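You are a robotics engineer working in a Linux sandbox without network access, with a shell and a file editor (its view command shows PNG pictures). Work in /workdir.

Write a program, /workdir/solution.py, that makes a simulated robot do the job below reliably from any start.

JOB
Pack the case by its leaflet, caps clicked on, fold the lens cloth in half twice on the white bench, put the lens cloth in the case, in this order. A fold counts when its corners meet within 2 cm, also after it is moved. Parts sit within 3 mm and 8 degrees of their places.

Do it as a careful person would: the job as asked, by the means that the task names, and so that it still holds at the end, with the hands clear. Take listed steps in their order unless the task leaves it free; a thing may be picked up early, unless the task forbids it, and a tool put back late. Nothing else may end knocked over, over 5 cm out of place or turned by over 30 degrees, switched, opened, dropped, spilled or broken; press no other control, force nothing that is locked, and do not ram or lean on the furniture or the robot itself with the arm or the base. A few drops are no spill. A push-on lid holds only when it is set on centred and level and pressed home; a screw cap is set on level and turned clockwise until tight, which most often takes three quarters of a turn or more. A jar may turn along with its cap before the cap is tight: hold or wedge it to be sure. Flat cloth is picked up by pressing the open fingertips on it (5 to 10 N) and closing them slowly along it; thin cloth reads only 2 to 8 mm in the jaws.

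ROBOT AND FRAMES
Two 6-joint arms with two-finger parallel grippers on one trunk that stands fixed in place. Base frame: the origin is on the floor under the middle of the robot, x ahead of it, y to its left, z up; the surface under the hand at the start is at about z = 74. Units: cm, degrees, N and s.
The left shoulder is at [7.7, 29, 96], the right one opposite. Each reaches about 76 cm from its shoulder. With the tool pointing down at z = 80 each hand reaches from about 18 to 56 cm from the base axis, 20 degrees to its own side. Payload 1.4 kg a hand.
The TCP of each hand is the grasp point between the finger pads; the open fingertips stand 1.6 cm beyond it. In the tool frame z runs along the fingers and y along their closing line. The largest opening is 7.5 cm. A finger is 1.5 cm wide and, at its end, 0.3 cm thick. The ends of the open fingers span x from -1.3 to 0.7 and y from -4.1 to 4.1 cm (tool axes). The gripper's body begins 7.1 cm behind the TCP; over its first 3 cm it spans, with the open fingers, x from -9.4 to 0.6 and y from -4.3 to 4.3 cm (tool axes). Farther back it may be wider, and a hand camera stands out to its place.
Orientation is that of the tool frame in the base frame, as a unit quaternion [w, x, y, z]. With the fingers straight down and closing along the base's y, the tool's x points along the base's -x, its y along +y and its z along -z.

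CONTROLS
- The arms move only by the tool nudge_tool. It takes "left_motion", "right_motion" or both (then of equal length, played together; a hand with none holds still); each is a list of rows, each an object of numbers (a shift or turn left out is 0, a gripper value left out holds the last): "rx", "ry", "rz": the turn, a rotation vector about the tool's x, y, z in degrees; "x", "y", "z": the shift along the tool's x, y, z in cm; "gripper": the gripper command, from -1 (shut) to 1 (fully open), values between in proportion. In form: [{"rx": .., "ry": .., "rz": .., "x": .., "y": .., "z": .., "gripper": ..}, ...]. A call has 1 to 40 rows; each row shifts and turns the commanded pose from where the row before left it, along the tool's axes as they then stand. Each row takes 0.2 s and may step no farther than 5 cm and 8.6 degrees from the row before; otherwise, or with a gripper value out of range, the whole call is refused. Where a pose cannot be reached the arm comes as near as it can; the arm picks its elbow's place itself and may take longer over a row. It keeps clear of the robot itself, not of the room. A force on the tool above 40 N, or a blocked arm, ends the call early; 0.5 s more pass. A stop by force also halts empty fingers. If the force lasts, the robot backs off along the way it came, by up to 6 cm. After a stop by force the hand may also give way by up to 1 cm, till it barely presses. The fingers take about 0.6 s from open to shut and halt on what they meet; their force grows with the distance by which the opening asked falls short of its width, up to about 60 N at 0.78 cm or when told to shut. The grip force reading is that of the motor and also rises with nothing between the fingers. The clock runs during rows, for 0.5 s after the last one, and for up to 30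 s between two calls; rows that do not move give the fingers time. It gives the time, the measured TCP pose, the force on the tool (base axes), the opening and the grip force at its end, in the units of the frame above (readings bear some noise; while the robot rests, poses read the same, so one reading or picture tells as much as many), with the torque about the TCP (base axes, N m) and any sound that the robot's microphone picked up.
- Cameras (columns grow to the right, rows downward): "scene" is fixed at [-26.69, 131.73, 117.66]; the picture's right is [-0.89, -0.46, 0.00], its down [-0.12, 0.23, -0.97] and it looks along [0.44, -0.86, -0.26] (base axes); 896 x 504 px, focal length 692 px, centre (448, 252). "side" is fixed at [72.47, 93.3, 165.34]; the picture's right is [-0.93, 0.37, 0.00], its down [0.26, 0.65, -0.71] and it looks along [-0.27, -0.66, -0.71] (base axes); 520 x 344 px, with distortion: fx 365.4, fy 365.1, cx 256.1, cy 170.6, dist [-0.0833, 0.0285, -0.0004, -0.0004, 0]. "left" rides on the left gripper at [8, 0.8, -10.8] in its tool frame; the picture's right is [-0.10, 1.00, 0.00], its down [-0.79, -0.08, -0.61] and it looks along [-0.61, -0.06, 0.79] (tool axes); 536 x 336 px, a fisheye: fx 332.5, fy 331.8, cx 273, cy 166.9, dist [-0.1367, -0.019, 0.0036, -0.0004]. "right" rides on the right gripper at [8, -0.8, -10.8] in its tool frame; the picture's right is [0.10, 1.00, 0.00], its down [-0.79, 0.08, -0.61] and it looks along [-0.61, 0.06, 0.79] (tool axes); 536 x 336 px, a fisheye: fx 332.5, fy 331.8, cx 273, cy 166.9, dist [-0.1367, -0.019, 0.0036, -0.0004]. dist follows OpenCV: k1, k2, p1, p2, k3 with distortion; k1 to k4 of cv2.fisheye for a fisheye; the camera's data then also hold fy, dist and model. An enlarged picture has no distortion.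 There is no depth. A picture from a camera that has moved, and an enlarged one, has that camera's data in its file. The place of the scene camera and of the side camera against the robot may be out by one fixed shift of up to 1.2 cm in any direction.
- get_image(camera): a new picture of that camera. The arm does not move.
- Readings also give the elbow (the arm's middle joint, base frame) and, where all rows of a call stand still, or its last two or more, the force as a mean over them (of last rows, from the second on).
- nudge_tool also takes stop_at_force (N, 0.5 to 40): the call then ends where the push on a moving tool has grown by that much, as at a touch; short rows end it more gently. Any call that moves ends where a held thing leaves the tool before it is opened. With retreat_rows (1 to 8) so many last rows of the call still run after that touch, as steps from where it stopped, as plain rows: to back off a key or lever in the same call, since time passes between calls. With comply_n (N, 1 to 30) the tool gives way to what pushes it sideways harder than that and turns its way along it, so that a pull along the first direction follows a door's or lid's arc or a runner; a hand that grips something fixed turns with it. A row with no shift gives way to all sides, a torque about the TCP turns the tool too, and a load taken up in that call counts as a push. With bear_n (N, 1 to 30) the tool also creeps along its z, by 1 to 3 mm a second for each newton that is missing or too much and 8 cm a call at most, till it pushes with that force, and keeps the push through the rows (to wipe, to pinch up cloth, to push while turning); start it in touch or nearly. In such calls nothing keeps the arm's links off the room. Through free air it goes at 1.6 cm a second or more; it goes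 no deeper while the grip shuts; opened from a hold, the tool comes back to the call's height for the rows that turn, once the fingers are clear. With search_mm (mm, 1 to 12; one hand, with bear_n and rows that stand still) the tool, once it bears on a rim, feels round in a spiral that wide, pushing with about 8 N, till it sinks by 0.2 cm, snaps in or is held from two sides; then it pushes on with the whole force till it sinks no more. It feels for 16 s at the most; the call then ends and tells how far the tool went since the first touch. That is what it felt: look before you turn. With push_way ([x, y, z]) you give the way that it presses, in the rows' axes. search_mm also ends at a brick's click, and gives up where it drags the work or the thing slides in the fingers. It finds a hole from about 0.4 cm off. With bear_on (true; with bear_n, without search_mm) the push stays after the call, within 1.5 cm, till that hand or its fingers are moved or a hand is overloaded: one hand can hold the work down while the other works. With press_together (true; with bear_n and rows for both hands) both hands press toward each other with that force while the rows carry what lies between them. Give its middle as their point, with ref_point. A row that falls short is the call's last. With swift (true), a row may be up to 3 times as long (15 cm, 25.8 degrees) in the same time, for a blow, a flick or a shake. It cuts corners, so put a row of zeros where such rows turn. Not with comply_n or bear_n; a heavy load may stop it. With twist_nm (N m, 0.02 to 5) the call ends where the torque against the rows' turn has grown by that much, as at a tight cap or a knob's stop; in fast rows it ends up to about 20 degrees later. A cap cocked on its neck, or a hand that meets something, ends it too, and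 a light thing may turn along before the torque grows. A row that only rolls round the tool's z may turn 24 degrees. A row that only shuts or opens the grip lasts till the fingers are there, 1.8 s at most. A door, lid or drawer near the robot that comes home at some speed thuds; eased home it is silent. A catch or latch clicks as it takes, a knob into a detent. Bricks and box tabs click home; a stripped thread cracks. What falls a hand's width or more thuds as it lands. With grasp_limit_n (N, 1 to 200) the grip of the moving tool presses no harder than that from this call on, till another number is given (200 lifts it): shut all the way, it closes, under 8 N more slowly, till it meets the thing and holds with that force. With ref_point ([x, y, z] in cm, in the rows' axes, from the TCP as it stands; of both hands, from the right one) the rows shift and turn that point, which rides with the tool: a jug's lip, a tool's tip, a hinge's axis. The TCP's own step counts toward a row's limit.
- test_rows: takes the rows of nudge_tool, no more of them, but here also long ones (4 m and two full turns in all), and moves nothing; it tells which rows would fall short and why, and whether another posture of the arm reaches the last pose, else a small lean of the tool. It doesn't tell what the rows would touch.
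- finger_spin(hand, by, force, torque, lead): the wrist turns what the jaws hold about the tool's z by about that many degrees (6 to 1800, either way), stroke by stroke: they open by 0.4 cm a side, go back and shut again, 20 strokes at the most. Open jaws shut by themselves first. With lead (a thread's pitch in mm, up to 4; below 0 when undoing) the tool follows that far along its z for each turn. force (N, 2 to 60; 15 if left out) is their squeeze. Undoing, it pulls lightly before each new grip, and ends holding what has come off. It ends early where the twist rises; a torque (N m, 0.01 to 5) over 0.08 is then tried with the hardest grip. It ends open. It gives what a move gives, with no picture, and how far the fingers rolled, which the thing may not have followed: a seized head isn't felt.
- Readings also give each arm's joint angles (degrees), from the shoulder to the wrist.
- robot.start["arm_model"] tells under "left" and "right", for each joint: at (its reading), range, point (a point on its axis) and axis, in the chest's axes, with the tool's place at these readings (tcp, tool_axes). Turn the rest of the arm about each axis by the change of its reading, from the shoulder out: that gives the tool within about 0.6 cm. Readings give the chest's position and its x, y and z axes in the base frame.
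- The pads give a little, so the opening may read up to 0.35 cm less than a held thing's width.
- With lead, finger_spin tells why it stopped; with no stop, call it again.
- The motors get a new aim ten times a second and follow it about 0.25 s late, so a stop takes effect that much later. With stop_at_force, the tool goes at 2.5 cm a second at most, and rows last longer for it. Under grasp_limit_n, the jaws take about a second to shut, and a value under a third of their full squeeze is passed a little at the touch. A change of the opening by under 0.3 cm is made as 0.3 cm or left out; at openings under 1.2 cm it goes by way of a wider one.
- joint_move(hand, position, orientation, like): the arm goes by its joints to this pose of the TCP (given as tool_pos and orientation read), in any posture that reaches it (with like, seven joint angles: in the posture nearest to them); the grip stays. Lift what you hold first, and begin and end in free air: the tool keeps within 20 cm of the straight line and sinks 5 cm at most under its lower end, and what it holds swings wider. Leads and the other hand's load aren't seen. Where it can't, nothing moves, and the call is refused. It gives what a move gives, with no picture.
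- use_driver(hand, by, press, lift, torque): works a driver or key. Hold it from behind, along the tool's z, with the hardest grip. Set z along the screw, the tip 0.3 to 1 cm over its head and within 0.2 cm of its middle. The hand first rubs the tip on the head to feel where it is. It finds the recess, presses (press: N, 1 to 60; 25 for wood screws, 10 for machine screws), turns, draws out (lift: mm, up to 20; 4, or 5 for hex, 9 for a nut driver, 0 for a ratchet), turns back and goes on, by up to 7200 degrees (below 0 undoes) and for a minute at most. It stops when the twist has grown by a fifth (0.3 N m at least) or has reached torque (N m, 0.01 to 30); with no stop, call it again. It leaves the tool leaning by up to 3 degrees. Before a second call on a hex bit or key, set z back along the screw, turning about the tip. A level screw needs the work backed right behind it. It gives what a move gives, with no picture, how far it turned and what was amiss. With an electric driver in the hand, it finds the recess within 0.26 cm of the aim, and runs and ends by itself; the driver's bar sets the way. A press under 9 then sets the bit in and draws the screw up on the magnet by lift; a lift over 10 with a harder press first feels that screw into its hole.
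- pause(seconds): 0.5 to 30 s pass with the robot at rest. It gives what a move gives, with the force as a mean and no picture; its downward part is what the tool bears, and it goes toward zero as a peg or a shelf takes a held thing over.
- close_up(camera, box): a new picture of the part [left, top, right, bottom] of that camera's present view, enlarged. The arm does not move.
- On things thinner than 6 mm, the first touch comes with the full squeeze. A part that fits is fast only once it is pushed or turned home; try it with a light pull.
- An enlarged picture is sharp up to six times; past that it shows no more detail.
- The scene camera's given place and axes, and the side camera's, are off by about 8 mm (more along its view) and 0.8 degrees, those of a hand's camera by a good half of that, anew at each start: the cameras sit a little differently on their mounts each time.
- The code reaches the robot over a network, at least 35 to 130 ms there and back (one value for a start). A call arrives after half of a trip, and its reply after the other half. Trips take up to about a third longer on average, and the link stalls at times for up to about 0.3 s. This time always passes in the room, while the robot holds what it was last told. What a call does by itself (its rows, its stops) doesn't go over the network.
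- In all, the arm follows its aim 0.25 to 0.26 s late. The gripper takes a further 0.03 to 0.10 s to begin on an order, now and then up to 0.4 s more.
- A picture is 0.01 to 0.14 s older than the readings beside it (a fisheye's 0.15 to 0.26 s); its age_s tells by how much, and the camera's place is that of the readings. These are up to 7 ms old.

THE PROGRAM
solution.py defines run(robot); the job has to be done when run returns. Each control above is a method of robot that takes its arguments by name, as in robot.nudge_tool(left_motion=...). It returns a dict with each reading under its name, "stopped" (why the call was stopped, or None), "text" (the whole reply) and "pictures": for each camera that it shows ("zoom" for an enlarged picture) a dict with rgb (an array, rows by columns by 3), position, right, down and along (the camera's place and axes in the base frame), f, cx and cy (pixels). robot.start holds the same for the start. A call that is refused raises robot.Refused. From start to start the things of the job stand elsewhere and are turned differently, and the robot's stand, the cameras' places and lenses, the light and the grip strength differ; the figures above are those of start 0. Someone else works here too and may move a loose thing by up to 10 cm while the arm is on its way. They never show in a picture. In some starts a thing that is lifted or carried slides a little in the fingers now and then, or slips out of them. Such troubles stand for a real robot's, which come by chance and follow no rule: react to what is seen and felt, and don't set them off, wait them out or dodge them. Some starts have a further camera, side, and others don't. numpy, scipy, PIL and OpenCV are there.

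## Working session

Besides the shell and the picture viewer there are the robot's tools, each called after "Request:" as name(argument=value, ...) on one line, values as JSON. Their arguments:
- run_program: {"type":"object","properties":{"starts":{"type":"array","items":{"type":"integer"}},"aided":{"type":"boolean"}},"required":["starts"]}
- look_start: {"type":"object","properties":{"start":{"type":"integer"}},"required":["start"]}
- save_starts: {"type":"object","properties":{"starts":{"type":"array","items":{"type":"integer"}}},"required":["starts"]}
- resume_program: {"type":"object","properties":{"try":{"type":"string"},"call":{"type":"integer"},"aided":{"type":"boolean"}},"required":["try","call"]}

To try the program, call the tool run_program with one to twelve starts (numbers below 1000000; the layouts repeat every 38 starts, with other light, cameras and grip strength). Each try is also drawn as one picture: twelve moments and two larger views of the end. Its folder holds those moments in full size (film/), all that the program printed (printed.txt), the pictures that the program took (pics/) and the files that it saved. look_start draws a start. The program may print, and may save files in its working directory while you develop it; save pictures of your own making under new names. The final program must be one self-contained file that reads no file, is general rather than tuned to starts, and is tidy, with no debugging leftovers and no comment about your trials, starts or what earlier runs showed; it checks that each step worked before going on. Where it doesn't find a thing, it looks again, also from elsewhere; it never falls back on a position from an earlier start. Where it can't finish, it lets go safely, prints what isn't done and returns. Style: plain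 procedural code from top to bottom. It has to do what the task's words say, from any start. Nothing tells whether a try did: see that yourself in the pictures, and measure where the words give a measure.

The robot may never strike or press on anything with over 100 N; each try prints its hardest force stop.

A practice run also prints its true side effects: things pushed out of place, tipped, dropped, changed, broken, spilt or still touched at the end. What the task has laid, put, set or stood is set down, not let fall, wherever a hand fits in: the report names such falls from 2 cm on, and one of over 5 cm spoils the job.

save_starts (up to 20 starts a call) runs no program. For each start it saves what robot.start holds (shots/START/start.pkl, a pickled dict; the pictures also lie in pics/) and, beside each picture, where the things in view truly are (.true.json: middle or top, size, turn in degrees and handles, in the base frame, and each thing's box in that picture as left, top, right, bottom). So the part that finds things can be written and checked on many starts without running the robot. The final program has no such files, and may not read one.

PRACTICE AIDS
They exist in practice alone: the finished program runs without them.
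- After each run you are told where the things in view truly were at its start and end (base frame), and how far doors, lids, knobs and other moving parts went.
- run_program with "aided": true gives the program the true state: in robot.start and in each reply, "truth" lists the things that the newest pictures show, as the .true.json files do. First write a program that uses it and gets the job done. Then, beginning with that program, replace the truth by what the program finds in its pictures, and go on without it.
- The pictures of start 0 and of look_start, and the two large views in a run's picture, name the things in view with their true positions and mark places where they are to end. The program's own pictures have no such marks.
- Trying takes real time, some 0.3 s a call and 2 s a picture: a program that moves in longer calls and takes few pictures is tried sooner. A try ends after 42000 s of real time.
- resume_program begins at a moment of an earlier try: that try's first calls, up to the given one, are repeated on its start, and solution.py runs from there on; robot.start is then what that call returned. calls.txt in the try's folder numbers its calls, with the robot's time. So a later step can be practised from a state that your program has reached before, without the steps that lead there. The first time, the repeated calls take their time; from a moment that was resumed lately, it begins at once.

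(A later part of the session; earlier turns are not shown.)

```bash
cd /workdir/dev; cat p5.py p6.py p7.py
```

```text
# ---------------------------------------------------------------- packing

ORDER = ('loupe', 'tin', 'blower', 'brush', 'cleaner', 'swab tube', 'tin cap', 'swab cap', 'cleaner cap')
# For each cap: the part it closes, the height of its seat on that part and the height of the neck's top.
CAP = {'tin cap': ('tin', 2.37, 3.2), 'swab cap': ('swab tube', 5.92, 6.86), 'cleaner cap': ('cleaner', 6.04, 7.04)}
# For each part: the radius where it is held, heights of the fingertips over its foot, and the squeeze (N).
HOLD = {'loupe': (1.8, (2.1,), 20), 'tin': (2.3, (1.55,), 20), 'blower': (2.25, (2.3, 3.0), 8),
        'brush': (1.1, (2.4, 3.2), 15), 'cleaner': (1.68, (3.0, 4.3), 20), 'swab tube': (1.28, (3.2, 4.5), 12),
        'tin cap': (2.4, (.25,), 12), 'swab cap': (1.39, (.3,), 12), 'cleaner cap': (1.44, (.6, 1.3), 12)}
PITCHES = (-10, 0, 10, 20, 28, 35, 41, 46, 50, 54)
YAWS = np.arange(-130, 131, 10)


def height_of(name):
    return SHAPE[name][:, 0].max()


def goal_of(name):
    """Where a part belongs."""
    if name in CAP:
        return W['scene'][CAP[name][0]] @ shift(z=CAP[name][1])
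    return W['scene']['case'] @ shift(*POCKET[name][:2], CASE_FLOOR)


def hold_of(name, tip, pitch):
    """The tool's pose in the frame of a part that it holds with its fingertips at this height."""
    s, c = np.sin(np.radians(pitch)), np.cos(np.radians(pitch))
    return tool([-(.9 if name in CAP or name == 'tin' else .5) * s, 0, tip + 1.6 * c + .75 * abs(s)], 0, pitch)


def hold_costs(hand, name, hold, places, spare):
    """For each place the cost of the best yaw at which the hand can hold the part there, and that yaw."""
    poses = np.array([shift(*p) for p in places])[:, None] @ np.array([twist([0, 0, 0, 0, 0, y]) @ hold for y in YAWS])
    room = np.minimum(joint_room(hand, poses), joint_room(hand, shift(z=4) @ poses) + 2)
    cost = np.where(room > 0, .6 * np.exp(-room / 3) + .001 * abs(joints_for(hand, poses)[..., 5]), np.inf)
    fine = np.isfinite(cost)
    if fine.any():
        cost[fine] += crowding(placed_points(poses[fine], hand_points(2 * HOLD[name][0] + spare)), [name])
    return cost.min(1), YAWS[cost.argmin(1)]


def plan_move(name, goal):
    """The hand, its hold, the yaws at both ends and the place to go to: the goal, or a stop on the way to it."""
    holds = [(hand, hold_of(name, tip, pitch), .05 * (hand != W['active']) + (pitch - 12) ** 2 / 5000)
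             for hand in SIDE for tip in HOLD[name][1] for pitch in PITCHES]
    start, extra = W['scene'][name][:3, 3], np.array([h[2] for h in holds])

    def costs(places, spare):
        return np.array([hold_costs(hand, name, hold, places, spare) for hand, hold, _ in holds]).transpose(1, 0, 2)

    (leave, leave_yaw), (arrive, arrive_yaw) = costs([start], 1.6)[..., 0], costs([goal[:3, 3]], .7)[..., 0]
    i = (leave + arrive + extra).argmin()
    excess = leave[i] + arrive[i] - leave.min() - arrive.min() if np.isfinite(leave[i] + arrive[i]) else np.inf
    if excess > .6:
        stops = apply(W['scene']['case'], grid_points(np.arange(-26, 7, 4), np.arange(-30, 27, 4), 0))
        stops = stops[(floor_under(stops, 5.5, [name]) == BENCH) & (norm(stops - start) > 2) & ~on_cloth(stops, 3)]
        pause, pause_yaw = costs(stops, 1.6)
        first, second = pause + (leave + extra)[:, None], pause + (arrive + extra)[:, None]
        k = (first.min(0) + second.min(0)).argmin()
        j, last = first[:, k].argmin(), second[:, k].argmin()
        if max(leave[j], pause[j, k]) + max(arrive[last], pause[last, k]) + .3 < leave[i] + arrive[i]:
            return holds[j][0], holds[j][1], leave_yaw[j], pause_yaw[j, k], shift(*stops[k])
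    if not leave[i] + arrive[i] < 8:
        raise Trouble('no hand can bring the %s to its place' % name)
    W['dbg'] = leave[i], arrive[i], excess
    return holds[i][0], holds[i][1], leave_yaw[i], arrive_yaw[i], goal


def on_cloth(points, margin):
    return np.zeros(len(points), bool)


IN_FINGERS = np.array([.3, .2, .3, 1.5, 5, .001])


def upright(T, yaw):
    return pose(rot([0, 0, yaw]), T[:3, 3])


def see_part(views, name, guess, spread, reaches=(.8, .5, .3, .15, .1)):
    """The part's pose in the views, or None if they do not show it near the guess."""
    T, share, count, _ = fit(views, name, guess, spread, reaches)
    return T if share > .45 and count > 15 else None


def look_at(hand, name):
    """A picture and a close look at a part."""
    view = look(hand)
    return [view, close_look(view, apply(W['scene'][name], [0, 0, height_of(name) / 2 - .5]), height_of(name) / 2 + 3)]


def find_again(names):
    """Seeks parts that are not where they were: first near there, then all over the bench."""
    middle = W['scene'][names[0]][:3, 3] if names[0] in W['scene'] else None
    views = []
    for places in ([bench_places(middle, 13)] if middle is not None else []) + [bench_places()]:
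        targets = places[::37] + [0, 0, 2]
        need = np.ones(len(targets))
        for _ in range(3 if len(places) < 5000 else 6):
            hand, T, worth = best_view(SIDE, targets, need)
            use(hand)
            travel(hand, T, FULL_OPEN)
            views.append(look(hand))
            align(views[-1])
            need = need * (1 - .8 * worth)
            find_parts(views, names, places)
            if all(name in W['scene'] for name in names):
                return
    raise Trouble('the %s is not to be found' % ' and the '.join(n for n in names if n not in W['scene']))


def holds(hand, name):
    return -.9 < opening(hand) - 2 * HOLD[name][0] < .7


def pick(hand, name, hold, yaw):
    """Takes a standing part. Gives its pose in the tool frame, or None if it was not where it had been."""
    width, planned = 2 * HOLD[name][0] + 2, W['scene'][name]
    back = np.clip((height_of(name) + 2.8 - hold[2, 3]) / -hold[2, 2], 4, 9)
    above = upright(planned, yaw) @ hold @ shift(z=-back)
    cloud = apply(above, hand_points(width))
    travel(hand, shift(z=max(0, (floor_under(cloud, 1.2) + 1.2 - cloud[:, 2]).max())) @ above, width)
    for rise, spread in ((1.0, .8), (0, .3)):
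        seen = see_part(look_at(hand, name), name, W['scene'][name], [spread, spread, .15, .001, .001, .001])
        if seen is None or norm(seen[:3, 3] - planned[:3, 3]) > 1.5:
            return None
        W['scene'][name] = seen
        T = shift(z=rise) @ upright(seen, yaw) @ hold
        if rise:
            travel(hand, T)
        else:
            glide(hand, T, .5)
        settle(hand, T, within=(.3, .3, .3, 3, 3, 5) if rise else (.12, .12, .12, 1.2, 1.2, 5))
    grip = inv(tool_now(hand)) @ upright(seen, yaw)
    grip[1, 3] = 0
    W['squeeze'][hand] = HOLD[name][2]
    set_fingers(hand, [0, 0])
    if holds(hand, name):
        glide(hand, shift(z=1.2) @ tool_now(hand), .4)
    if holds(hand, name):
        W['scene'][name] = tool_now(hand) @ grip
        views = look_at(hand, name)
        seen = see_part(views, name, W['scene'][name], IN_FINGERS, (.5, .3, .15, .1))
        return grip if seen is None else inv(views[0]['tool']) @ seen
    return None


def see_held(hand, name, grip, goal_from):
    """The held part's pose in the tool frame and its goal, both as the hand's camera sees them now."""
    W['scene'][name] = tool_now(hand) @ grip
    views, scene = look_at(hand, name), dict(W['scene'])
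    held, share, _, _ = fit(views, name, scene[name], IN_FINGERS / 8, (.15, .1))
    if share < .75:
        slid, better, _, _ = fit(views, name, scene[name], IN_FINGERS * [1, .3, 2, .3, 1, 1], (1, .6, .3, .15, .1))
        if better > share + .1:
            held, share = slid, better
    if share < .4:
        raise Trouble('the %s is not seen in the fingers' % name)
    W['scene'][name] = scene[name] = held
    case, share, _, _ = fit(views, 'case', scene['case'], SAME_CASE, (.8, .4, .2, .15))
    if share > .4:
        W['scene'] = {n: T if n == name else case @ inv(scene['case']) @ T for n, T in scene.items()}
    if name in CAP:
        base = CAP[name][0]
        seen = see_part(views, base, W['scene'][base], [.08, .08, .05, 1.5, 1.5, .001], (.4, .2, .15))
        W['scene'][base] = W['scene'][base] if seen is None else seen
    goal, W['scene'] = goal_from(name), scene
    return inv(views[0]['tool']) @ held, goal


def rise_over(hand, grip, goal):
    return (tool_now(hand) @ grip)[2, 3] - goal[2, 3]


def press(hand, grip, force):
    """Pushes the frame grip straight down with the force: each joint leads by its share of the load."""
    now = tool_now(hand)
    lever = np.degrees(jacobian(hand, joints_for(hand, now), shift(*(now @ grip)[:3, 3]))[2]) / 100
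    lead = -force * lever / STIFFNESS
    start, end = joints_for(hand, W['command'][hand]), read_joints(hand) + W['sag'][hand] + lead + SLACK * np.tanh(lead)
    return send({hand: [start + (end - start) * k for k in (.34, .67, 1, 1)]})


def insert(hand, name, grip, yaw):
    """Sets the held part into its pocket or onto its neck. Gives the grip and the goal as last seen."""
    entry = CAP[name][2] - CAP[name][1] if name in CAP else FOAM_TOP - CASE_FLOOR
    over = height_of(CAP[name][0]) - CAP[name][1] if name in CAP else entry
    travel(hand, shift(z=over + 1.2) @ upright(goal_of(name), yaw) @ inv(grip), load=(name, apply(grip, part_points(name))))
    for aside in ((0, 0), (0, 0), (.25, 0), (-.25, 0), (0, .25), (0, -.25), (.45, 0), (-.45, 0)):
        for rise in (entry + .45, entry + .3):
            grip, goal = see_held(hand, name, grip, goal_of)
            goal = upright(goal, yaw) @ shift(*aside)
            if rise_over(hand, grip, goal) > rise + .5:
                settle(hand, shift(z=over + .7) @ goal, grip, (.2, .2, .5, 2, 2, 6), 3)
                glide(hand, shift(z=rise) @ goal @ inv(grip), .5)
            settle(hand, shift(z=rise) @ goal, grip, (.07, .07, .2, 1.5, 1.5, 6))
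        glide(hand, shift(z=-.3) @ goal @ inv(grip), .3)
        if name in CAP or rise_over(hand, grip, goal) < entry - .6:
            return grip, goal
        glide(hand, shift(z=entry + .6) @ goal @ inv(grip), .5)
    raise Trouble('the %s does not go in' % name)


def click_on(hand, name, grip, goal):
    """Presses a held cap harder and harder till it snaps on."""
    W['squeeze'][hand] = 35
    set_fingers(hand, [0])
    see_held(hand, name, grip, goal_of)
    for force in range(4, 33, 4):
        if 'snap' in W['heard'] or not press(hand, grip, force):
            break
    press(hand, grip, 0)
    see_held(hand, name, grip, goal_of)
    return 'snap' in W['heard']


def let_go(hand, name):
    """Opens the fingers a little and lifts them off the part."""
    set_fingers(hand, [2 * HOLD[name][0] + .9] * 2)
    W['squeeze'][hand] = 200
    T = tool_now(hand)
    glide(hand, T @ shift(z=-np.clip((W['scene'][name][2, 3] + height_of(name) + 2.5 - T[2, 3]) / -T[2, 2], 4, 8)), 1)


def set_down(hand, name, grip, place):
    """Stands the held part on the bench."""
    travel(hand, shift(z=1.2) @ place @ inv(grip), load=(name, apply(grip, part_points(name))))
    grip, _ = see_held(hand, name, grip, lambda _: place)
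    settle(hand, shift(z=.6) @ place, grip, (.5, .5, .3, 1.2, 1.2, 8))
    glide(hand, shift(z=-.3) @ place @ inv(grip), .3)
    W['scene'][name] = shift(*(tool_now(hand) @ grip)[:2, 3], BENCH)
    let_go(hand, name)


def pack(name):
    for attempt in range(6):
        goal = goal_of(name)
        hand, hold, yaw, end_yaw, end = plan_move(name, goal)
        use(hand)
        grip = pick(hand, name, hold, yaw)
        if grip is None:
            let_go(hand, name)
            find_again([name])
            continue
        if end is not goal:
            set_down(hand, name, grip, upright(end, end_yaw))
            continue
        W['heard'] = ''
        grip, goal = insert(hand, name, grip, end_yaw)
        if name in CAP:
            click_on(hand, name, grip, goal)
        W['scene'][name] = goal_of(name)
        let_go(hand, name)
        look_at(hand, name)
        return
# ---------------------------------------------------------------- seeing the cloth

CELL = .25
MAP_X, MAP_Y = np.arange(10, 95, CELL), np.arange(-55, 75, CELL)


def direction(angle):
    return np.stack([np.cos(np.radians(angle)), np.sin(np.radians(angle))], -1)


def bearing(v):
    return np.degrees(np.arctan2(v[1], v[0]))


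def top_view(views, z=BENCH + .15):
    """The bench seen from above, put together from the views, and where any of them shows it."""
    places = grid_points(MAP_X, MAP_Y, z)
    total, sight = np.zeros((len(places), 3)), np.zeros(len(places))
    for view in views:
        pixels, eye = project(view, places), view['camera'][:3, 3] - places
        weight = usable(view, pixels) * (30 * eye[:, 2] / norm(eye) ** 2) ** 6
        total += sample(view['image'], pixels) * weight[:, None]
        sight += weight
    return (total / (sight[:, None] + 1e-12)).reshape(len(MAP_X), len(MAP_Y), 3), sight.reshape(len(MAP_X), -1) > .003


def yellowness(colours):
    """1 for the cloth and 0 for the bench, in light and in shade."""
    red, green, blue = np.moveaxis(colours, -1, 0)
    return np.clip((1 - blue / (green + 1e-3)) / .55, 0, 1) * (green > .7 * red) * (red > .95 * green) * (red > .25)


def find_front(views):
    """The x at which the bench begins."""
    image, seen = top_view(views, BENCH)
    pale = (image.min(2) > .55) & (image.min(2) > .8 * image.max(2)) | (yellowness(image) > .5)
    span = abs(MAP_Y - W['scene']['case'][1, 3] - 10) < 40
    off = ((seen & ~pale)[:, span].sum(1) >= .7 * seen[:, span].sum(1))
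    nearest = min(T[0, 3] for T in W['scene'].values())
    return MAP_X[off & (MAP_X < nearest)].max(initial=17) + 1


def cloth_outline(views):
    """Points around the largest yellow patch, and those of them beyond which nothing is seen."""
    image, seen = top_view(views)
    yellow = (seen & (yellowness(image) > .5)).astype(np.uint8)
    contours = cv2.findContours(cv2.morphologyEx(yellow, cv2.MORPH_OPEN, np.ones((3, 3))), cv2.RETR_EXTERNAL,
                                cv2.CHAIN_APPROX_NONE)[0]
    contour = max(contours, key=cv2.contourArea, default=None)
    if contour is None or cv2.contourArea(contour) * CELL ** 2 < 35:
        return np.zeros((0, 2)), np.zeros((0, 2))
    columns, rows = contour[:, 0].T
    outline = np.c_[MAP_X[rows], MAP_Y[columns]]
    return outline, outline[cv2.erode(seen.astype(np.uint8), np.ones((5, 5)))[rows, columns] == 0]


def rectangle(outline, line=90):
    """The smallest rectangle around the points: middle, the axis nearest to the line, width along it, and length."""
    (x, y), sizes, angle = cv2.minAreaRect(outline.astype(np.float32))
    k = round((line - angle) / 90)
    return np.array([x, y]), angle + 90 * k, sizes[k % 2] - .5, sizes[1 - k % 2] - .5


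def spots(piece, ahead, across):
    """Points of a rectangle, by shares of its half length and half width."""
    middle, line, width, length = piece
    return (middle + np.multiply.outer(ahead, direction(line - 90)) * length / 2
            + np.multiply.outer(across, direction(line)) * width / 2)


def see_cloth(hand, piece):
    """Looks at the cloth, which is thought to be this rectangle, till all of its outline is seen."""
    views, need = [], np.ones(8)
    targets = spots(piece, [-1, -1, -1, 0, 1, 1, 1, 0], [-1, 0, 1, 1, 1, 0, -1, -1])
    for attempt in range(8):
        hand, T, worth = best_view([hand] if attempt < 4 else SIDE, np.c_[targets, np.full(len(need), BENCH)], need)
        use(hand)
        travel(hand, T, FULL_OPEN)
        views.append(look(hand))
        outline, unsure = cloth_outline(views)
        if len(unsure) < .01 * len(outline):
            return outline, views
        need = need * (1 - .8 * worth)
        if len(unsure):
            unsure = unsure[::1 + len(unsure) // 8]
            targets = np.vstack([targets, unsure + 3 * unit(unsure - outline.mean(0))])
            need = np.r_[need / 3, np.ones(len(unsure))]
    raise Trouble('the cloth is not in plain sight')


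def see_edge(view, start, along, inward):
    """How far inward of the stretch from start to start + along the view shows an edge of the cloth, or None."""
    across = np.arange(-3, 3.01, .05)
    places = start + np.linspace(0, 1, 15)[:, None, None] * along + across[:, None] * inward
    pixels = project(view, np.dstack([places, np.full(places.shape[:2], BENCH + .15)]))
    yellow, seen = yellowness(sample(view['image'], pixels)), usable(view, pixels)
    steps = np.where(seen[:, 12:] & seen[:, :-12], yellow[:, 12:] - yellow[:, :-12], 0)
    found = [np.average(across[6:-6], weights=np.maximum(s - .7 * s.max(), 0)) for s in steps if s.max() > .5]
    return np.median(found) if len(found) > 3 else None


def see_corner(view, place, course, leg=1.5, height=.15):
    """The corner of the cloth that lies near the place and points along the course, or None if it is hidden.

    It is the corner of the right angle that just holds the cloth's tip, over legs of the given length.
    """
    steps = np.arange(-3 - leg, 4, .05)
    places = place + steps[:, None, None] * direction(course - 45) + steps[:, None] * direction(course + 45)
    pixels = project(view, np.dstack([places, np.full(places.shape[:2], BENCH + height)]))
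    seen = usable(view, pixels)
    yellow = ((yellowness(sample(view['image'], pixels)) > .5) & seen).astype(np.uint8)
    cells = np.argwhere(cv2.morphologyEx(yellow, cv2.MORPH_OPEN, np.ones((5, 5))))
    if not len(cells):
        return None
    i, j = cells[cells.sum(1) > cells.sum(1).max() - leg / .05].max(0)
    plain = 10 < min(i, j) and max(i, j) < len(steps) - 6 and seen[norm(places - places[i, j]) < .7].all()
    return places[i, j] if plain else None
```

```bash
cd /workdir/dev; cat p8.py
```

```text
# ---------------------------------------------------------------- handling the cloth

TIP = shift(.7, 0, 1.6)     # the corner of the fingertips that meets the bench
INSET = 1.2                 # how far from the cloth's side the fingertips pinch
LEANS = np.array([(turn, pitch, roll) for turn in range(-36, 37, 12) for pitch in range(-15, 46, 10)
                  for roll in range(-45, 61, 15)], float)
UPRIGHT = LEANS[(LEANS[:, 2] == 0) & (LEANS[:, 1] > 0)]
# First fold: how far past the middle each hand pinches, and its roll in laying down.
PAST, ROLL = {'left': .4, 'right': -.1}, {'left': 35, 'right': 45}
GIRTH = np.array([8, 8, 8, 8, 6, 5, 4.5, 4.5, 4.5, 4.5])    # radii of an arm, from the shoulder to the hand
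OPT = dict(gape=5.3, out=.9, hook=3.3, side=.7, endz=.8, inl=2.0, lead=1.3, dip=2.7, over=1.2, nip=1.4, reopen=1)
STRICT = (10, 30, 12)       # leeway of the lean in laying down
NO_WAY = 50                 # the cost of what cannot be done
# Ways of the fingertips: distance to the side on which the cloth comes to lie, and height.
HOVER = np.array([(0, 0), (0, 7)])
LAY = np.array([(20, 14.5), (19, 12.2), (14, 10.3), (9, 7), (5, 3.5), (0, 1.2)])
PULL = 13.0                 # how far the strip is drawn in as its near end is lifted


def leaning(points, yaw, leans):
    """Tool poses with the fingertips at the points, for each lean (turn, pitch and roll) from the yaw."""
    turn, pitch, roll = np.reshape(leans, (-1, 3)).T
    R = Rotation.from_euler('ZXY', np.c_[yaw + turn, roll, 180 - pitch], degrees=True).as_matrix()
    poses = np.tile(np.eye(4), np.shape(points)[:-1] + (len(R), 1, 1))
    poses[..., :3, :3], poses[..., :3, 3] = R, np.asarray(points)[..., None, :] - R @ TIP[:3, 3]
    return poses


def way_points(places, line, way):
    """The points of a way that ends at each of the places, coming from the left of the line."""
    xy = np.reshape(places, (-1, 1, 2)) + way[:, :1] * direction(line + 90)
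    return np.dstack([xy, np.broadcast_to(BENCH + way[:, 1], xy.shape[:2])])


def lean_costs(hand, points, yaw, leans, liked=(0, 15, 0), fence=(0, np.inf), leeway=(25, 50, 45)):
    """What each lean costs at each point; much if out of reach, in the way of things, or beyond the fence.

    The fence keeps the hands apart. It is given by its bearing and its distance from the fingertips.
    """
    hull = hand_points(5)[::2] - TIP[:3, 3]
    cloud = hull[hull[:, 2] < -3] @ leaning(np.zeros(3), yaw, leans)[:, :3, :3].transpose(0, 2, 1)
    room = joint_room(hand, leaning(points, yaw, leans))
    free = (room > -8) & ((cloud[..., :2] @ direction(fence[0])).max(1) < fence[1])
    index = np.nonzero(free)
    cloud = points[index[:-1]][:, None] + cloud[index[-1]]
    free[index] = (on_map(W['floor'], cloud) < cloud[..., 2] - 1).all(1)
    return (3 * np.exp(-np.maximum(room, -8) / 3) + NO_WAY * (room < 0) + 9 * NO_WAY * ~free
            + (((leans - liked) / leeway) ** 2).sum(1))


def line_ends(middles, line, span):
    """Place, yaw and fence of each hand on a line: far apart both face along it, close together they face each other."""
    left, right = (middles + s * span / 2 * direction(line) for s in (1, -1))
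    if span > 20:
        return {'right': (right, line, (line, 7.5)), 'left': (left, line, (line + 180, span - 9))}
    return {'right': (right, line, (line, 3.5)), 'left': (left, line + 180, (line + 180, 3.5))}


def skeleton(hand, poses):
    """Middles of balls, with the radii in GIRTH, that fill the arm at each of the poses."""
    q = np.radians(joints_for(hand, poses))
    out = np.c_[direction(-SIDE[hand] * np.degrees(q[:, 0])), np.zeros(len(q))]
    angles = np.c_[q[:, 1], q[:, 1] + q[:, 2] - np.pi / 2, q[:, 1] + q[:, 2]][:, [0, 0, 0, 1, 2, 2, 2, 2], None]
    links = np.array([8.8, 8.8, 8.8, 6, 6.1, 6.1, 6.1, 6.1])[:, None] * (np.sin(angles) * out[:, None] + np.cos(angles) * [0, 0, 1])
    arm = [6, 30 * SIDE[hand], 96] + 2 * out[:, None] + np.cumsum(links, 1)
    return np.hstack([arm, placed_points(poses, np.array([(-4.4, 0, -16.6), (-4.4, 0, -11)]))])


def lean_pair(point, line, span, liked, leeway=(25, 50, 45)):
    """The cost and the poses of the best leans for both hands around a point, with the arms clear of each other."""
    costs, poses, balls = [], [], []
    for hand, (place, yaw, fence) in line_ends(point[:2], line, span).items():
        cost = lean_costs(hand, np.r_[place, point[2]][None], yaw, LEANS, liked[hand], fence, leeway)[0]
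        good = cost.argsort()[:60]
        costs.append(cost[good])
        poses.append(leaning(np.r_[place, point[2]], yaw, LEANS[good]))
        balls.append(skeleton(hand, poses[-1]))
    gaps = (norm(balls[0][:, None, :, None] - balls[1][:, None]) - GIRTH[:, None] - GIRTH).min((2, 3))
    cost = costs[0][:, None] + costs[1] + np.exp(np.minimum(4 - gaps, 6))
    i, j = np.unravel_index(cost.argmin(), cost.shape)
    note(('gap', gaps[i, j]))
    return cost[i, j], {'right': poses[0][i], 'left': poses[1][j]}


def both_cost(middles, line, span, way):
    """For each middle the cost of having both hands upright on the line, at the heights of the way."""
    return sum(lean_costs(hand, way_points(places, line, way), yaw, UPRIGHT, fence=fence).mean(1).min(-1)
               for hand, (places, yaw, fence) in line_ends(middles, line, span).items())


def lay_cost(end, line, span):
    """The cost of drawing the hanging cloth down till the fingertips are around the end."""
    liked = {hand: (0, 20, ROLL[hand]) for hand in SIDE}
    first, middle, last = way_points(end, line, LAY[[0, 3, -1]])[0]
    return np.mean([lean_pair(first, line, span, liked)[0], lean_pair(middle, line, span, liked)[0],
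                    lean_pair(last, line, span, liked, STRICT)[0]])


def flip_costs(middles, line, width, length):
    """For each middle of a strip, the cost of laying its near end on its far end."""
    ahead, span = direction(line - 90), width - 3.1
    starts = middles - (length / 2 - 3) * ahead
    room = (middles - PULL * ahead)[:, 0] - abs(ahead[1]) * width / 2 - W['front']
    return (both_cost(starts - ahead, line, span, HOVER) + both_cost(starts - 4 * ahead, line, span, np.array([(0, 13)]))
            + both_cost(starts + (length - 1 - PULL) * ahead, line, span, HOVER) + room / 15 + NO_WAY * (room < 2))


def free_places(line, width, length, step=2.0):
    """Middles at which such a rectangle lies on the bench, clear of all things."""
    middles = grid_points(np.arange(W['front'] + 6, 62, step), np.arange(-40, 40, step))[:, :2]
    ground = spots((middles[:, None], line, width, length), *grid_points(*[np.linspace(-1, 1, 15)] * 2).T[:2])
    return middles[((on_map(W['floor'], ground) == BENCH) & (ground[..., 0] > W['front'])).all(1)]


def cheapest(options, what):
    """The rest of the option whose first entry, its cost, is the lowest."""
    best = min(options, key=lambda option: option[0], default=[np.inf])
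    note(('cost', what, round(best[0], 1)))
    if best[0] > NO_WAY / 3:
        raise Trouble('there is no way to ' + what)
    return best[1:]


def fingertips(hand):
    return (tool_now(hand) @ TIP)[:3, 3]


def set_all_fingers(hands, widths):
    return send({hand: [joints_for(hand, W['command'][hand])] * len(widths) for hand in hands}, widths)


def bear_down(hand, force):
    for _ in range(3):
        height = fingertips(hand)[2]
        press(hand, TIP, force)
        if height - fingertips(hand)[2] < .6:
            break


def land(hand, down, width, force):
    """Presses the open fingertips on the cloth at the pose."""
    glide(hand, shift(z=.8) @ down, 1.5, width)
    settle(hand, shift(z=.8) @ down, within=(.15, .15, .4, .7, .7, 3))
    glide(hand, shift(z=-.2) @ down, .4)
    bear_down(hand, force)


def pinch(hands, width, force, sweep=(0, 0, 0)):
    """Closes the fingers along the cloth on which they press; gives the thinnest hold.

    With a sweep the hands move that way meanwhile, so that the finger on that side stays where it is.
    """
    W['squeeze'].update(dict.fromkeys(hands, 200))
    widths = np.r_[np.arange(width, 1.25, -.35), 0, 0]
    steps = np.outer((width - np.maximum(widths, .6)) / 2 + OPT['lead'], sweep)
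    if not send({hand: [joints_for(hand, shift(*step) @ W['command'][hand]) for step in steps] for hand in hands}, widths):
        for hand in hands:
            press(hand, TIP, force)
        set_all_fingers(hands, [0, 0])
    for hand in hands:
        press(hand, TIP, 0)
    return min(map(opening, hands))


def unpinch(hands, width):
    """Opens the fingers and lifts them off."""
    widths = np.minimum(np.arange(1.3, width + 1, .6), width)
    follow({hand: [tool_now(hand)] * len(widths) for hand in hands}, widths)
    follow(paths_to({hand: tool_now(hand) for hand in hands}, {hand: shift(z=6) @ tool_now(hand) for hand in hands}, 1))


def slide(piece, goal, goal_line):
    """Draws the flat cloth over the bench under both fingertips, till its middle lies at the goal."""
    middle, line, width, length = piece
    steps = np.linspace(0, 1, 3 + int(max(norm(goal - middle), abs(goal_line - line) / 3) / 1.5))
    frames = np.array([pose(rot([0, 0, line - 90 + k * (goal_line - line)]), [*(middle + k * (goal - middle)), BENCH])
                       for k in steps])
    options = []
    for x, y, _ in grid_points(np.array([-1, 0, 1]) * (length / 2 - 5), np.array([-1, 0, 1]) * (width / 2 - 5.5)):
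        way = apply(frames[-1], [x, y, 0]) - apply(frames[0], [x, y, 0])
        lead = unit(way) @ (apply(frames[0], [x, y, 0]) - frames[0][:3, 3])
        for hand in SIDE:
            for yaw in range(-180, 180, 30):
                for pitch in (5, 20, 35):
                    poses = frames @ tool([x, y, 0], yaw, pitch) @ inv(TIP)
                    room, cloud = joint_room(hand, poses).min(), placed_points(poses, hand_points(6)[::2])
                    if room > 2 and (on_map(W['floor'], cloud) < cloud[..., 2] + 1).all():
                        options.append((-norm(way) - lead + pitch / 10 + 20 / room, hand, poses))
    hand, poses = cheapest(options, 'slide the cloth into reach')
    use(hand)
    travel(hand, shift(z=2) @ poses[0], 6)
    settle(hand, shift(z=.6) @ poses[0], within=(.5, .5, .4, .6, .6, 5))
    follow({hand: [poses[0]] * 8 + list(poses)}, bear_n=3)
    lag = (poses[-1] @ TIP)[:2, 3] - fingertips(hand)[:2]       # the soft wrist stays behind by about as much each time
    follow({hand: path_to(tool_now(hand), shift(*lag) @ poses[-1], least=8)}, bear_n=3)
    glide(hand, shift(z=4) @ tool_now(hand), 1.5)


def bring_near(piece):
    """Slides the flat cloth to where both hands reach the ends of its midline; tells whether that was needed."""
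    middle, line, width, length = piece
    now, options = both_cost(middle, line, width - 2 * INSET, HOVER)[0], []
    for goal_line in range(70, 111, 10) if line > 45 else range(-20, 31, 10):
        middles = free_places(goal_line, width - 1, length - 1, 1.5)
        cost = both_cost(middles, goal_line, width - 2 * INSET, HOVER) + norm(middles - middle) / 40
        options += [(c + abs(goal_line - line) / 100, m, goal_line) for c, m in zip(cost, middles)]
    goal, goal_line = cheapest(options + [(now - .8, middle, line)], 'reach the cloth with both hands')
    if goal is not middle:
        slide(piece, goal, goal_line)
    return goal is not middle


# ---------------------------------------------------------------- folding

def pose_to_see(hand, down, places):
    """The pose nearest to a hover over down at which the hand's camera shows most of the ground around the places."""
    view, wrist = W['open view'][hand], shift(-4.4, 0, -24)
    around = np.vstack([grid_points([x - 1.6, x + 1.6], [y - 1.6, y + 1.6]) for x, y in places])
    options = []
    for tilt, height, _ in grid_points(np.arange(0, 36, 5), np.arange(7, 20)):
        T = shift(z=height) @ down @ wrist @ twist([0, 0, 0, 0, tilt, 0]) @ inv(wrist)
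        cloud = apply(T, hand_points(4))
        if (T @ TIP)[2, 3] > BENCH + 5.5 and (cloud[:, 2] > on_map(W['floor'], cloud) + 1.5).all():
            hidden = ~usable(view, project(view, apply(view['tool'] @ inv(T), around)))
            options.append((hidden.sum() + tilt / 25 + height / 15 + np.maximum(1 - joint_room(hand, T), 0), T))
    return cheapest(options, 'look at the cloth')[0]


def upright_lean(hand, place, yaw, fence):
    return UPRIGHT[lean_costs(hand, way_points(place, 0, HOVER), yaw, UPRIGHT, fence=fence)[0].sum(0).argmin()]


def view_from_above(hand, down, places):
    """Takes a picture of the places and then hovers over the pose."""
    travel(hand, pose_to_see(hand, down, places), 4)
    view = look(hand)
    glide(hand, shift(z=4) @ down)
    return view


def aim_between(hand, down, piece):
    """Moves the pose for a pinch at the hand's side of the flat cloth till it is midway between the two corners."""
    line, place, out = piece[1], (down @ TIP)[:2, 3], direction(piece[1]) * SIDE[hand]
    corners, ahead = spots(piece, [1, -1], SIDE[hand]), direction(line - 90)
    view = view_from_above(hand, down, corners)
    seen = [see_corner(view, corner, bearing(corner - piece[0])) for corner in corners]
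    edge = see_edge(view, place + INSET * out - 2.5 * ahead, 5 * ahead, -out)
    moved = [ahead @ (found - corner) for found, corner in zip(seen, corners) if found is not None]
    note(('aim', hand, *seen, edge))
    return shift(*((np.mean(moved) if moved else 0) + PAST[hand]) * ahead - (edge or 0) * out) @ down


def move_line(point, line, span, liked, leeway=(25, 50, 45), width=None):
    """Brings the fingertips of both hands together onto a line around a point; with a width they open on the way."""
    left, right = fingertips('left'), fingertips('right')
    start, start_line, ways = (left + right) / 2, bearing(left - right), {hand: [tool_now(hand)] for hand in SIDE}
    for k in np.linspace(0, 1, 2 + int(max(norm(point - start) / 6, abs(line - start_line) / 15)))[1:]:
        cost, poses = lean_pair(start + k * (point - start), start_line + k * (line - start_line), span, liked, leeway)
        note(('pair', cost))
        for hand, way in paths_to({hand: way[-1] for hand, way in ways.items()}, poses, .4 if width else 1.5, 4).items():
            ways[hand] += way
    widths = width and np.minimum(opening('left') + .7 * np.arange(2, len(ways['left']) + 1), width)
    if not follow({hand: way[1:] for hand, way in ways.items()}, widths) or min(map(opening, SIDE)) < .06:
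        raise Trouble('the cloth slipped from the fingers')


def plan_strip(piece):
    """Where the fingertips end the first fold, and on what line, so that both hands reach the strip for the second."""
    middle, line, width, length = piece
    options = []
    for goal_line in range(-20, 31, 10):
        middles = free_places(goal_line, width + 3, length / 2 + 3)
        again = flip_costs(middles, goal_line + 90, length / 2, width) + norm(middles - middle) / 100
        for i in again.argsort()[:12]:
            end = middles[i] - (length / 4 - 2.3) * direction(goal_line + 90)
            options.append((again[i] + lay_cost(end, goal_line, width - 2 * INSET) + abs(goal_line) / 100, end, goal_line))
    return cheapest(options, 'lay down the folded cloth')


def fold_first(piece):
    """Lifts the cloth by both ends of its midline, so that the halves hang together, and draws it down as a strip."""
    middle, line, width, length = piece
    goal, goal_line = plan_strip(piece)
    leans, downs = {}, {}
    park('left')
    for hand, (place, yaw, fence) in line_ends(middle, line, width - 2 * INSET).items():
        leans[hand] = upright_lean(hand, place, yaw, fence)
        downs[hand] = aim_between(hand, leaning(np.r_[place, BENCH], yaw, leans[hand])[0], piece)
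    note(('fold', goal, goal_line, *leans.values()))
    for hand, down in downs.items():
        land(hand, down, 4.2, 8)
    if pinch(SIDE, 4.2, 8) < .08:
        raise Trouble('the hands did not get the cloth')
    note('pinched')
    left, right = fingertips('left'), fingertips('right')
    span, rolled = norm(left - right) - .3, {hand: (0, leans[hand][1], ROLL[hand]) for hand in SIDE}
    follow(paths_to({hand: tool_now(hand) for hand in SIDE}, {hand: shift(z=3.5) @ tool_now(hand) for hand in SIDE}, 1))
    move_line((left + right) / 2 + [0, 0, 15.5], bearing(left - right), span, leans)
    for k, point in enumerate(way_points(goal, goal_line, LAY)[0]):
        move_line(point, goal_line, span, *((leans,) if k < 1 else (rolled,) if k < 4 else (rolled, STRICT)))
    unpinch(SIDE, 3.5)
    note('rel')
    park('right')
    W['active'] = 'left'
    return goal + (length / 4 - 2.3) * direction(goal_line + 90), goal_line + 90, length / 2, width


def scoop_end(piece):
    """Scoops up both layers of the strip's near end at its corners. Gives the leans and the left hand's inset."""
    _, line, width, _ = piece
    axes, gape, inl = direction(line + np.array([-90, 0])), OPT['gape'], OPT['inl']
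    middle, span = spots(piece, -1, 0) + [gape / 2 - OPT['out'], (1.1 - inl) / 2] @ axes, width - 1.1 - inl
    leans, downs, corners = {}, {}, {}
    for attempt in range(4):
        park('left')
        for hand, (place, yaw, fence) in line_ends(middle, line, span).items():
            leans[hand], corner = upright_lean(hand, place, yaw, fence), spots(piece, -1, SIDE[hand])
            down = leaning(np.r_[place, BENCH], yaw, leans[hand] + [0, 0, 3 * SIDE[hand]])[0]
            seen = see_corner(view_from_above(hand, down, [corner]), corner, line + 90 - 45 * SIDE[hand])
            note(('aim', hand, corner, seen))
            corners[hand] = corner if seen is None else seen
            downs[hand] = shift(*corners[hand] - corner) @ down
        note(('fold', *leans.values()))
        for hand, down in downs.items():
            land(hand, down, gape, 6 + attempt)
        inset = (corners['left'] - fingertips('left')[:2]) @ axes[1]
        note('landed2')
        thinnest = pinch(SIDE, gape, 6 + attempt, np.r_[axes[0], 0])
        note('shut2')
        if thinnest > .178 - .01 * attempt and max(map(opening, SIDE)) < .7 + .1 * attempt and attempt >= OPT.get('again', 0):
            return leans, inset
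        left, right = fingertips('left'), fingertips('right')
        for back, z in (3.5, .4), (4.5, 5):
            move_line(np.r_[(left + right)[:2] / 2 - back * axes[0], BENCH + z], bearing(left - right), norm(left - right), leans, STRICT, 3)
            note('flat2')
    raise Trouble('the hands do not get both layers of the cloth')


def fold_second(piece):
    """Lays the strip's near end on its far end and strokes it flat."""
    middle, line, width, length = piece
    axes = direction(line + np.array([-90, 0]))
    cheapest([flip_costs(middle[None], line, width, length)], 'fold the strip')
    leans, inset = scoop_end(piece)
    start, across = (fingertips('left') + fingertips('right'))[:2] / 2, (fingertips('left') - fingertips('right'))[:2]
    span, turn = norm(across) - .2, 0
    for along, z in (.9, 3), (-6, 13), (-3, 10.5):
        move_line(np.r_[start + along * axes[0], BENCH + z], bearing(across), span, leans)
    note('way2')
    far = spots(piece, 1, 1) + [-PULL, 1.3] @ axes
    for along, aside, z in (-5, 1.5, 5), (-2.5, 1.5, 2.7), (0, .5, 1.8), (OPT['over'], 0, 1.8), (0, 0, OPT['endz']):
        end = far + [along - OPT['hook'], aside - inset - OPT['side']] @ axes - span / 2 * direction(line + turn)
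        move_line(np.r_[end, BENCH + z], line + turn, span, leans, STRICT)
        seen = see_corner(look('left'), far, line - 45) if aside else None
        note(('aim', 'far', far, seen, inset))
        far = far if seen is None else seen
        other = see_corner(look('right'), far - width * axes[1], line - 135, height=1.2) if aside and not along else None
        turn = turn if other is None else np.clip(bearing(far - other) - line, -6, 6)
    note('laid2')
    for along, z in (4.4, .6), (4.4, -.4), (4.4, 2.5), (0, 2.5), (OPT['dip'] - 1.85, .9), (OPT['dip'] - 1.85, -.2):
        move_line(np.r_[end + along * axes[0], BENCH + z], line + turn, span, leans, STRICT, 3.4)
        if along == 4.4 and z != .6: note('stroked2')
    bear_down('left', 6)
    note('borne2')
    widths = np.linspace(3.4, 3.4 - OPT['nip'], 5)
    set_fingers('left', widths[1:])
    note('nipped2')
    set_fingers('left', widths[-2::-1] if OPT['reopen'] else widths[-1:])
    press('left', TIP, 0)
    note('opened2')
    move_line(np.r_[end + (OPT['dip'] - 1.85) * axes[0], BENCH + 7], line + turn, span, leans)
    note('rel2')
    park('right')
    W['active'] = 'left'
    return far - [length / 4, width / 2] @ axes, line, width, length / 2


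# ---------------------------------------------------------------- bringing the folded cloth into the case

NIP = 2.5       # how far from the closed corner the fingertips pinch
TRAIL = 10.0    # how far behind the fingertips lies the point about which the dragged cloth turns
LANE = -21.0    # the x, in the case's frame, along which it passes the case


def drag_way(place, course, reach):
    """Points of the fingertips and courses that draw the cloth along the front of the case and slantwise into the bay.

    The cloth's middle is reach behind the fingertips.
    """
    case = W['scene']['case']
    slant = direction(45)
    pivot = apply(inv(case), np.r_[place - TRAIL * direction(course), BENCH])[:2]
    stations = [(LANE, min(pivot[1] - 8, CASE_HALF[1] + 12)), BAY_MIDDLE + LANE * slant / slant[0],
                BAY_MIDDLE - (TRAIL - reach) * slant]
    stations = stations[2 if pivot[1] - pivot[0] < BAY_MIDDLE[1] + 4 else 1 if pivot[1] < CASE_HALF[1] + 14 else 0:]
    pivots, courses = [pivot], [course - bearing(case[:, 0])]
    for station in stations:
        turn = (bearing(station - pivots[-1]) - courses[-1] + 180) % 360 - 180
        swing, run = 1 + int(abs(turn) / 9), 1 + int(norm(station - pivots[-1]) / 2)
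        pivots += [pivots[-1]] * swing + list(np.linspace(pivots[-1], station, run + 1)[1:])
        courses += list(courses[-1] + turn * np.minimum(np.arange(1, swing + run + 1) / swing, 1))
    xy = np.array(pivots) + TRAIL * direction(np.array(courses))
    outside = (abs(xy) - CASE_HALF).max(1)
    heights = np.interp(outside, [4, 8], [CASE_RIM + 1.5, 1.6])
    return apply(case, np.c_[xy, heights]), np.array(courses) + bearing(case[:, 0])


def plan_drag(points, courses):
    """The hand, its pose for the pinch and its poses along as much of the way as is best done with one hold."""
    holds = []
    for hand in SIDE:
        for flip in (0, 180):
            along = np.array([lean_costs(hand, p[None], c + flip, LEANS, (0, 20, 0))[0] for p, c in zip(points, courses)])
            take = np.array([lean_costs(hand, way_points(p[:2], 0, HOVER), c + flip, UPRIGHT, (0, 20, 0))[0].mean(0)
                             for p, c in zip(points, courses)]) + (UPRIGHT[:, 0] / 12) ** 2 + 9 * (points[:, 2:] > BENCH + 2)
            holds.append((hand, flip, along, take))
    rest = np.zeros(len(points))
    for i in range(len(points) - 2, -1, -1):
        options = [(2 + take[i].min() + np.maximum.accumulate(along[i:].min(1))[1:] + rest[i + 1:], hand, flip, along, take)
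                   for hand, flip, along, take in holds]
        cost, hand, flip, along, take = min(options, key=lambda option: option[0].min())
        rest[i] = cost.min()
    cheapest([(rest[0] - 4,)], 'bring the cloth to the case')
    poses = [leaning(p, c + flip, LEANS[k])[0] for p, c, k in zip(points[:cost.argmin() + 2], courses, along.argmin(1))]
    return hand, leaning(np.r_[points[0, :2], BENCH], courses[0] + flip, UPRIGHT[take[0].argmin()])[0], poses


def stow(piece, course):
    """Draws the folded cloth by its closed corner, which points along the course, into the bay."""
    for _ in range(4):
        middle, line, width, length = piece
        reach = np.hypot(width, length) / 2 - NIP
        place = middle + reach * direction(course)
        points, courses = drag_way(place, course, reach)
        hand, down, poses = plan_drag(points, courses)
        note(('drag', hand, place, course, heading(down), len(poses), len(points)))
        use(hand)
        travel(hand, shift(z=7) @ down, 6)
        corner = place + NIP * direction(course)
        seen = see_corner(look(hand), corner, course, 4, .7)
        down = down if seen is None else shift(*seen - corner) @ down
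        land(hand, down, 6, 5)
        if pinch([hand], 6, 5) < .1:
            raise Trouble('the hand did not get the cloth')
        note('nipped')
        way = sum((path_to(A, B, 1.5, 5) for A, B in zip([tool_now(hand)] + poses[1:], poses[1:])), [])
        for i in range(0, len(way), 12):
            if not follow({hand: way[i:i + 12]}) or opening(hand) < .08:
                raise Trouble('the cloth slipped from the fingers')
            note('dragged')
        glide(hand, shift(z=BENCH + 1.2 - fingertips(hand)[2]) @ tool_now(hand), .6)
        course = courses[len(poses) - 1]
        piece = fingertips(hand)[:2] - reach * direction(course), course + 45, width, length
        unpinch([hand], 4.5)
        note('left')
        if len(poses) == len(points):
            return piece
        piece = rectangle(see_cloth(hand, piece)[0], course + 45)
        course = piece[1] - 45
```

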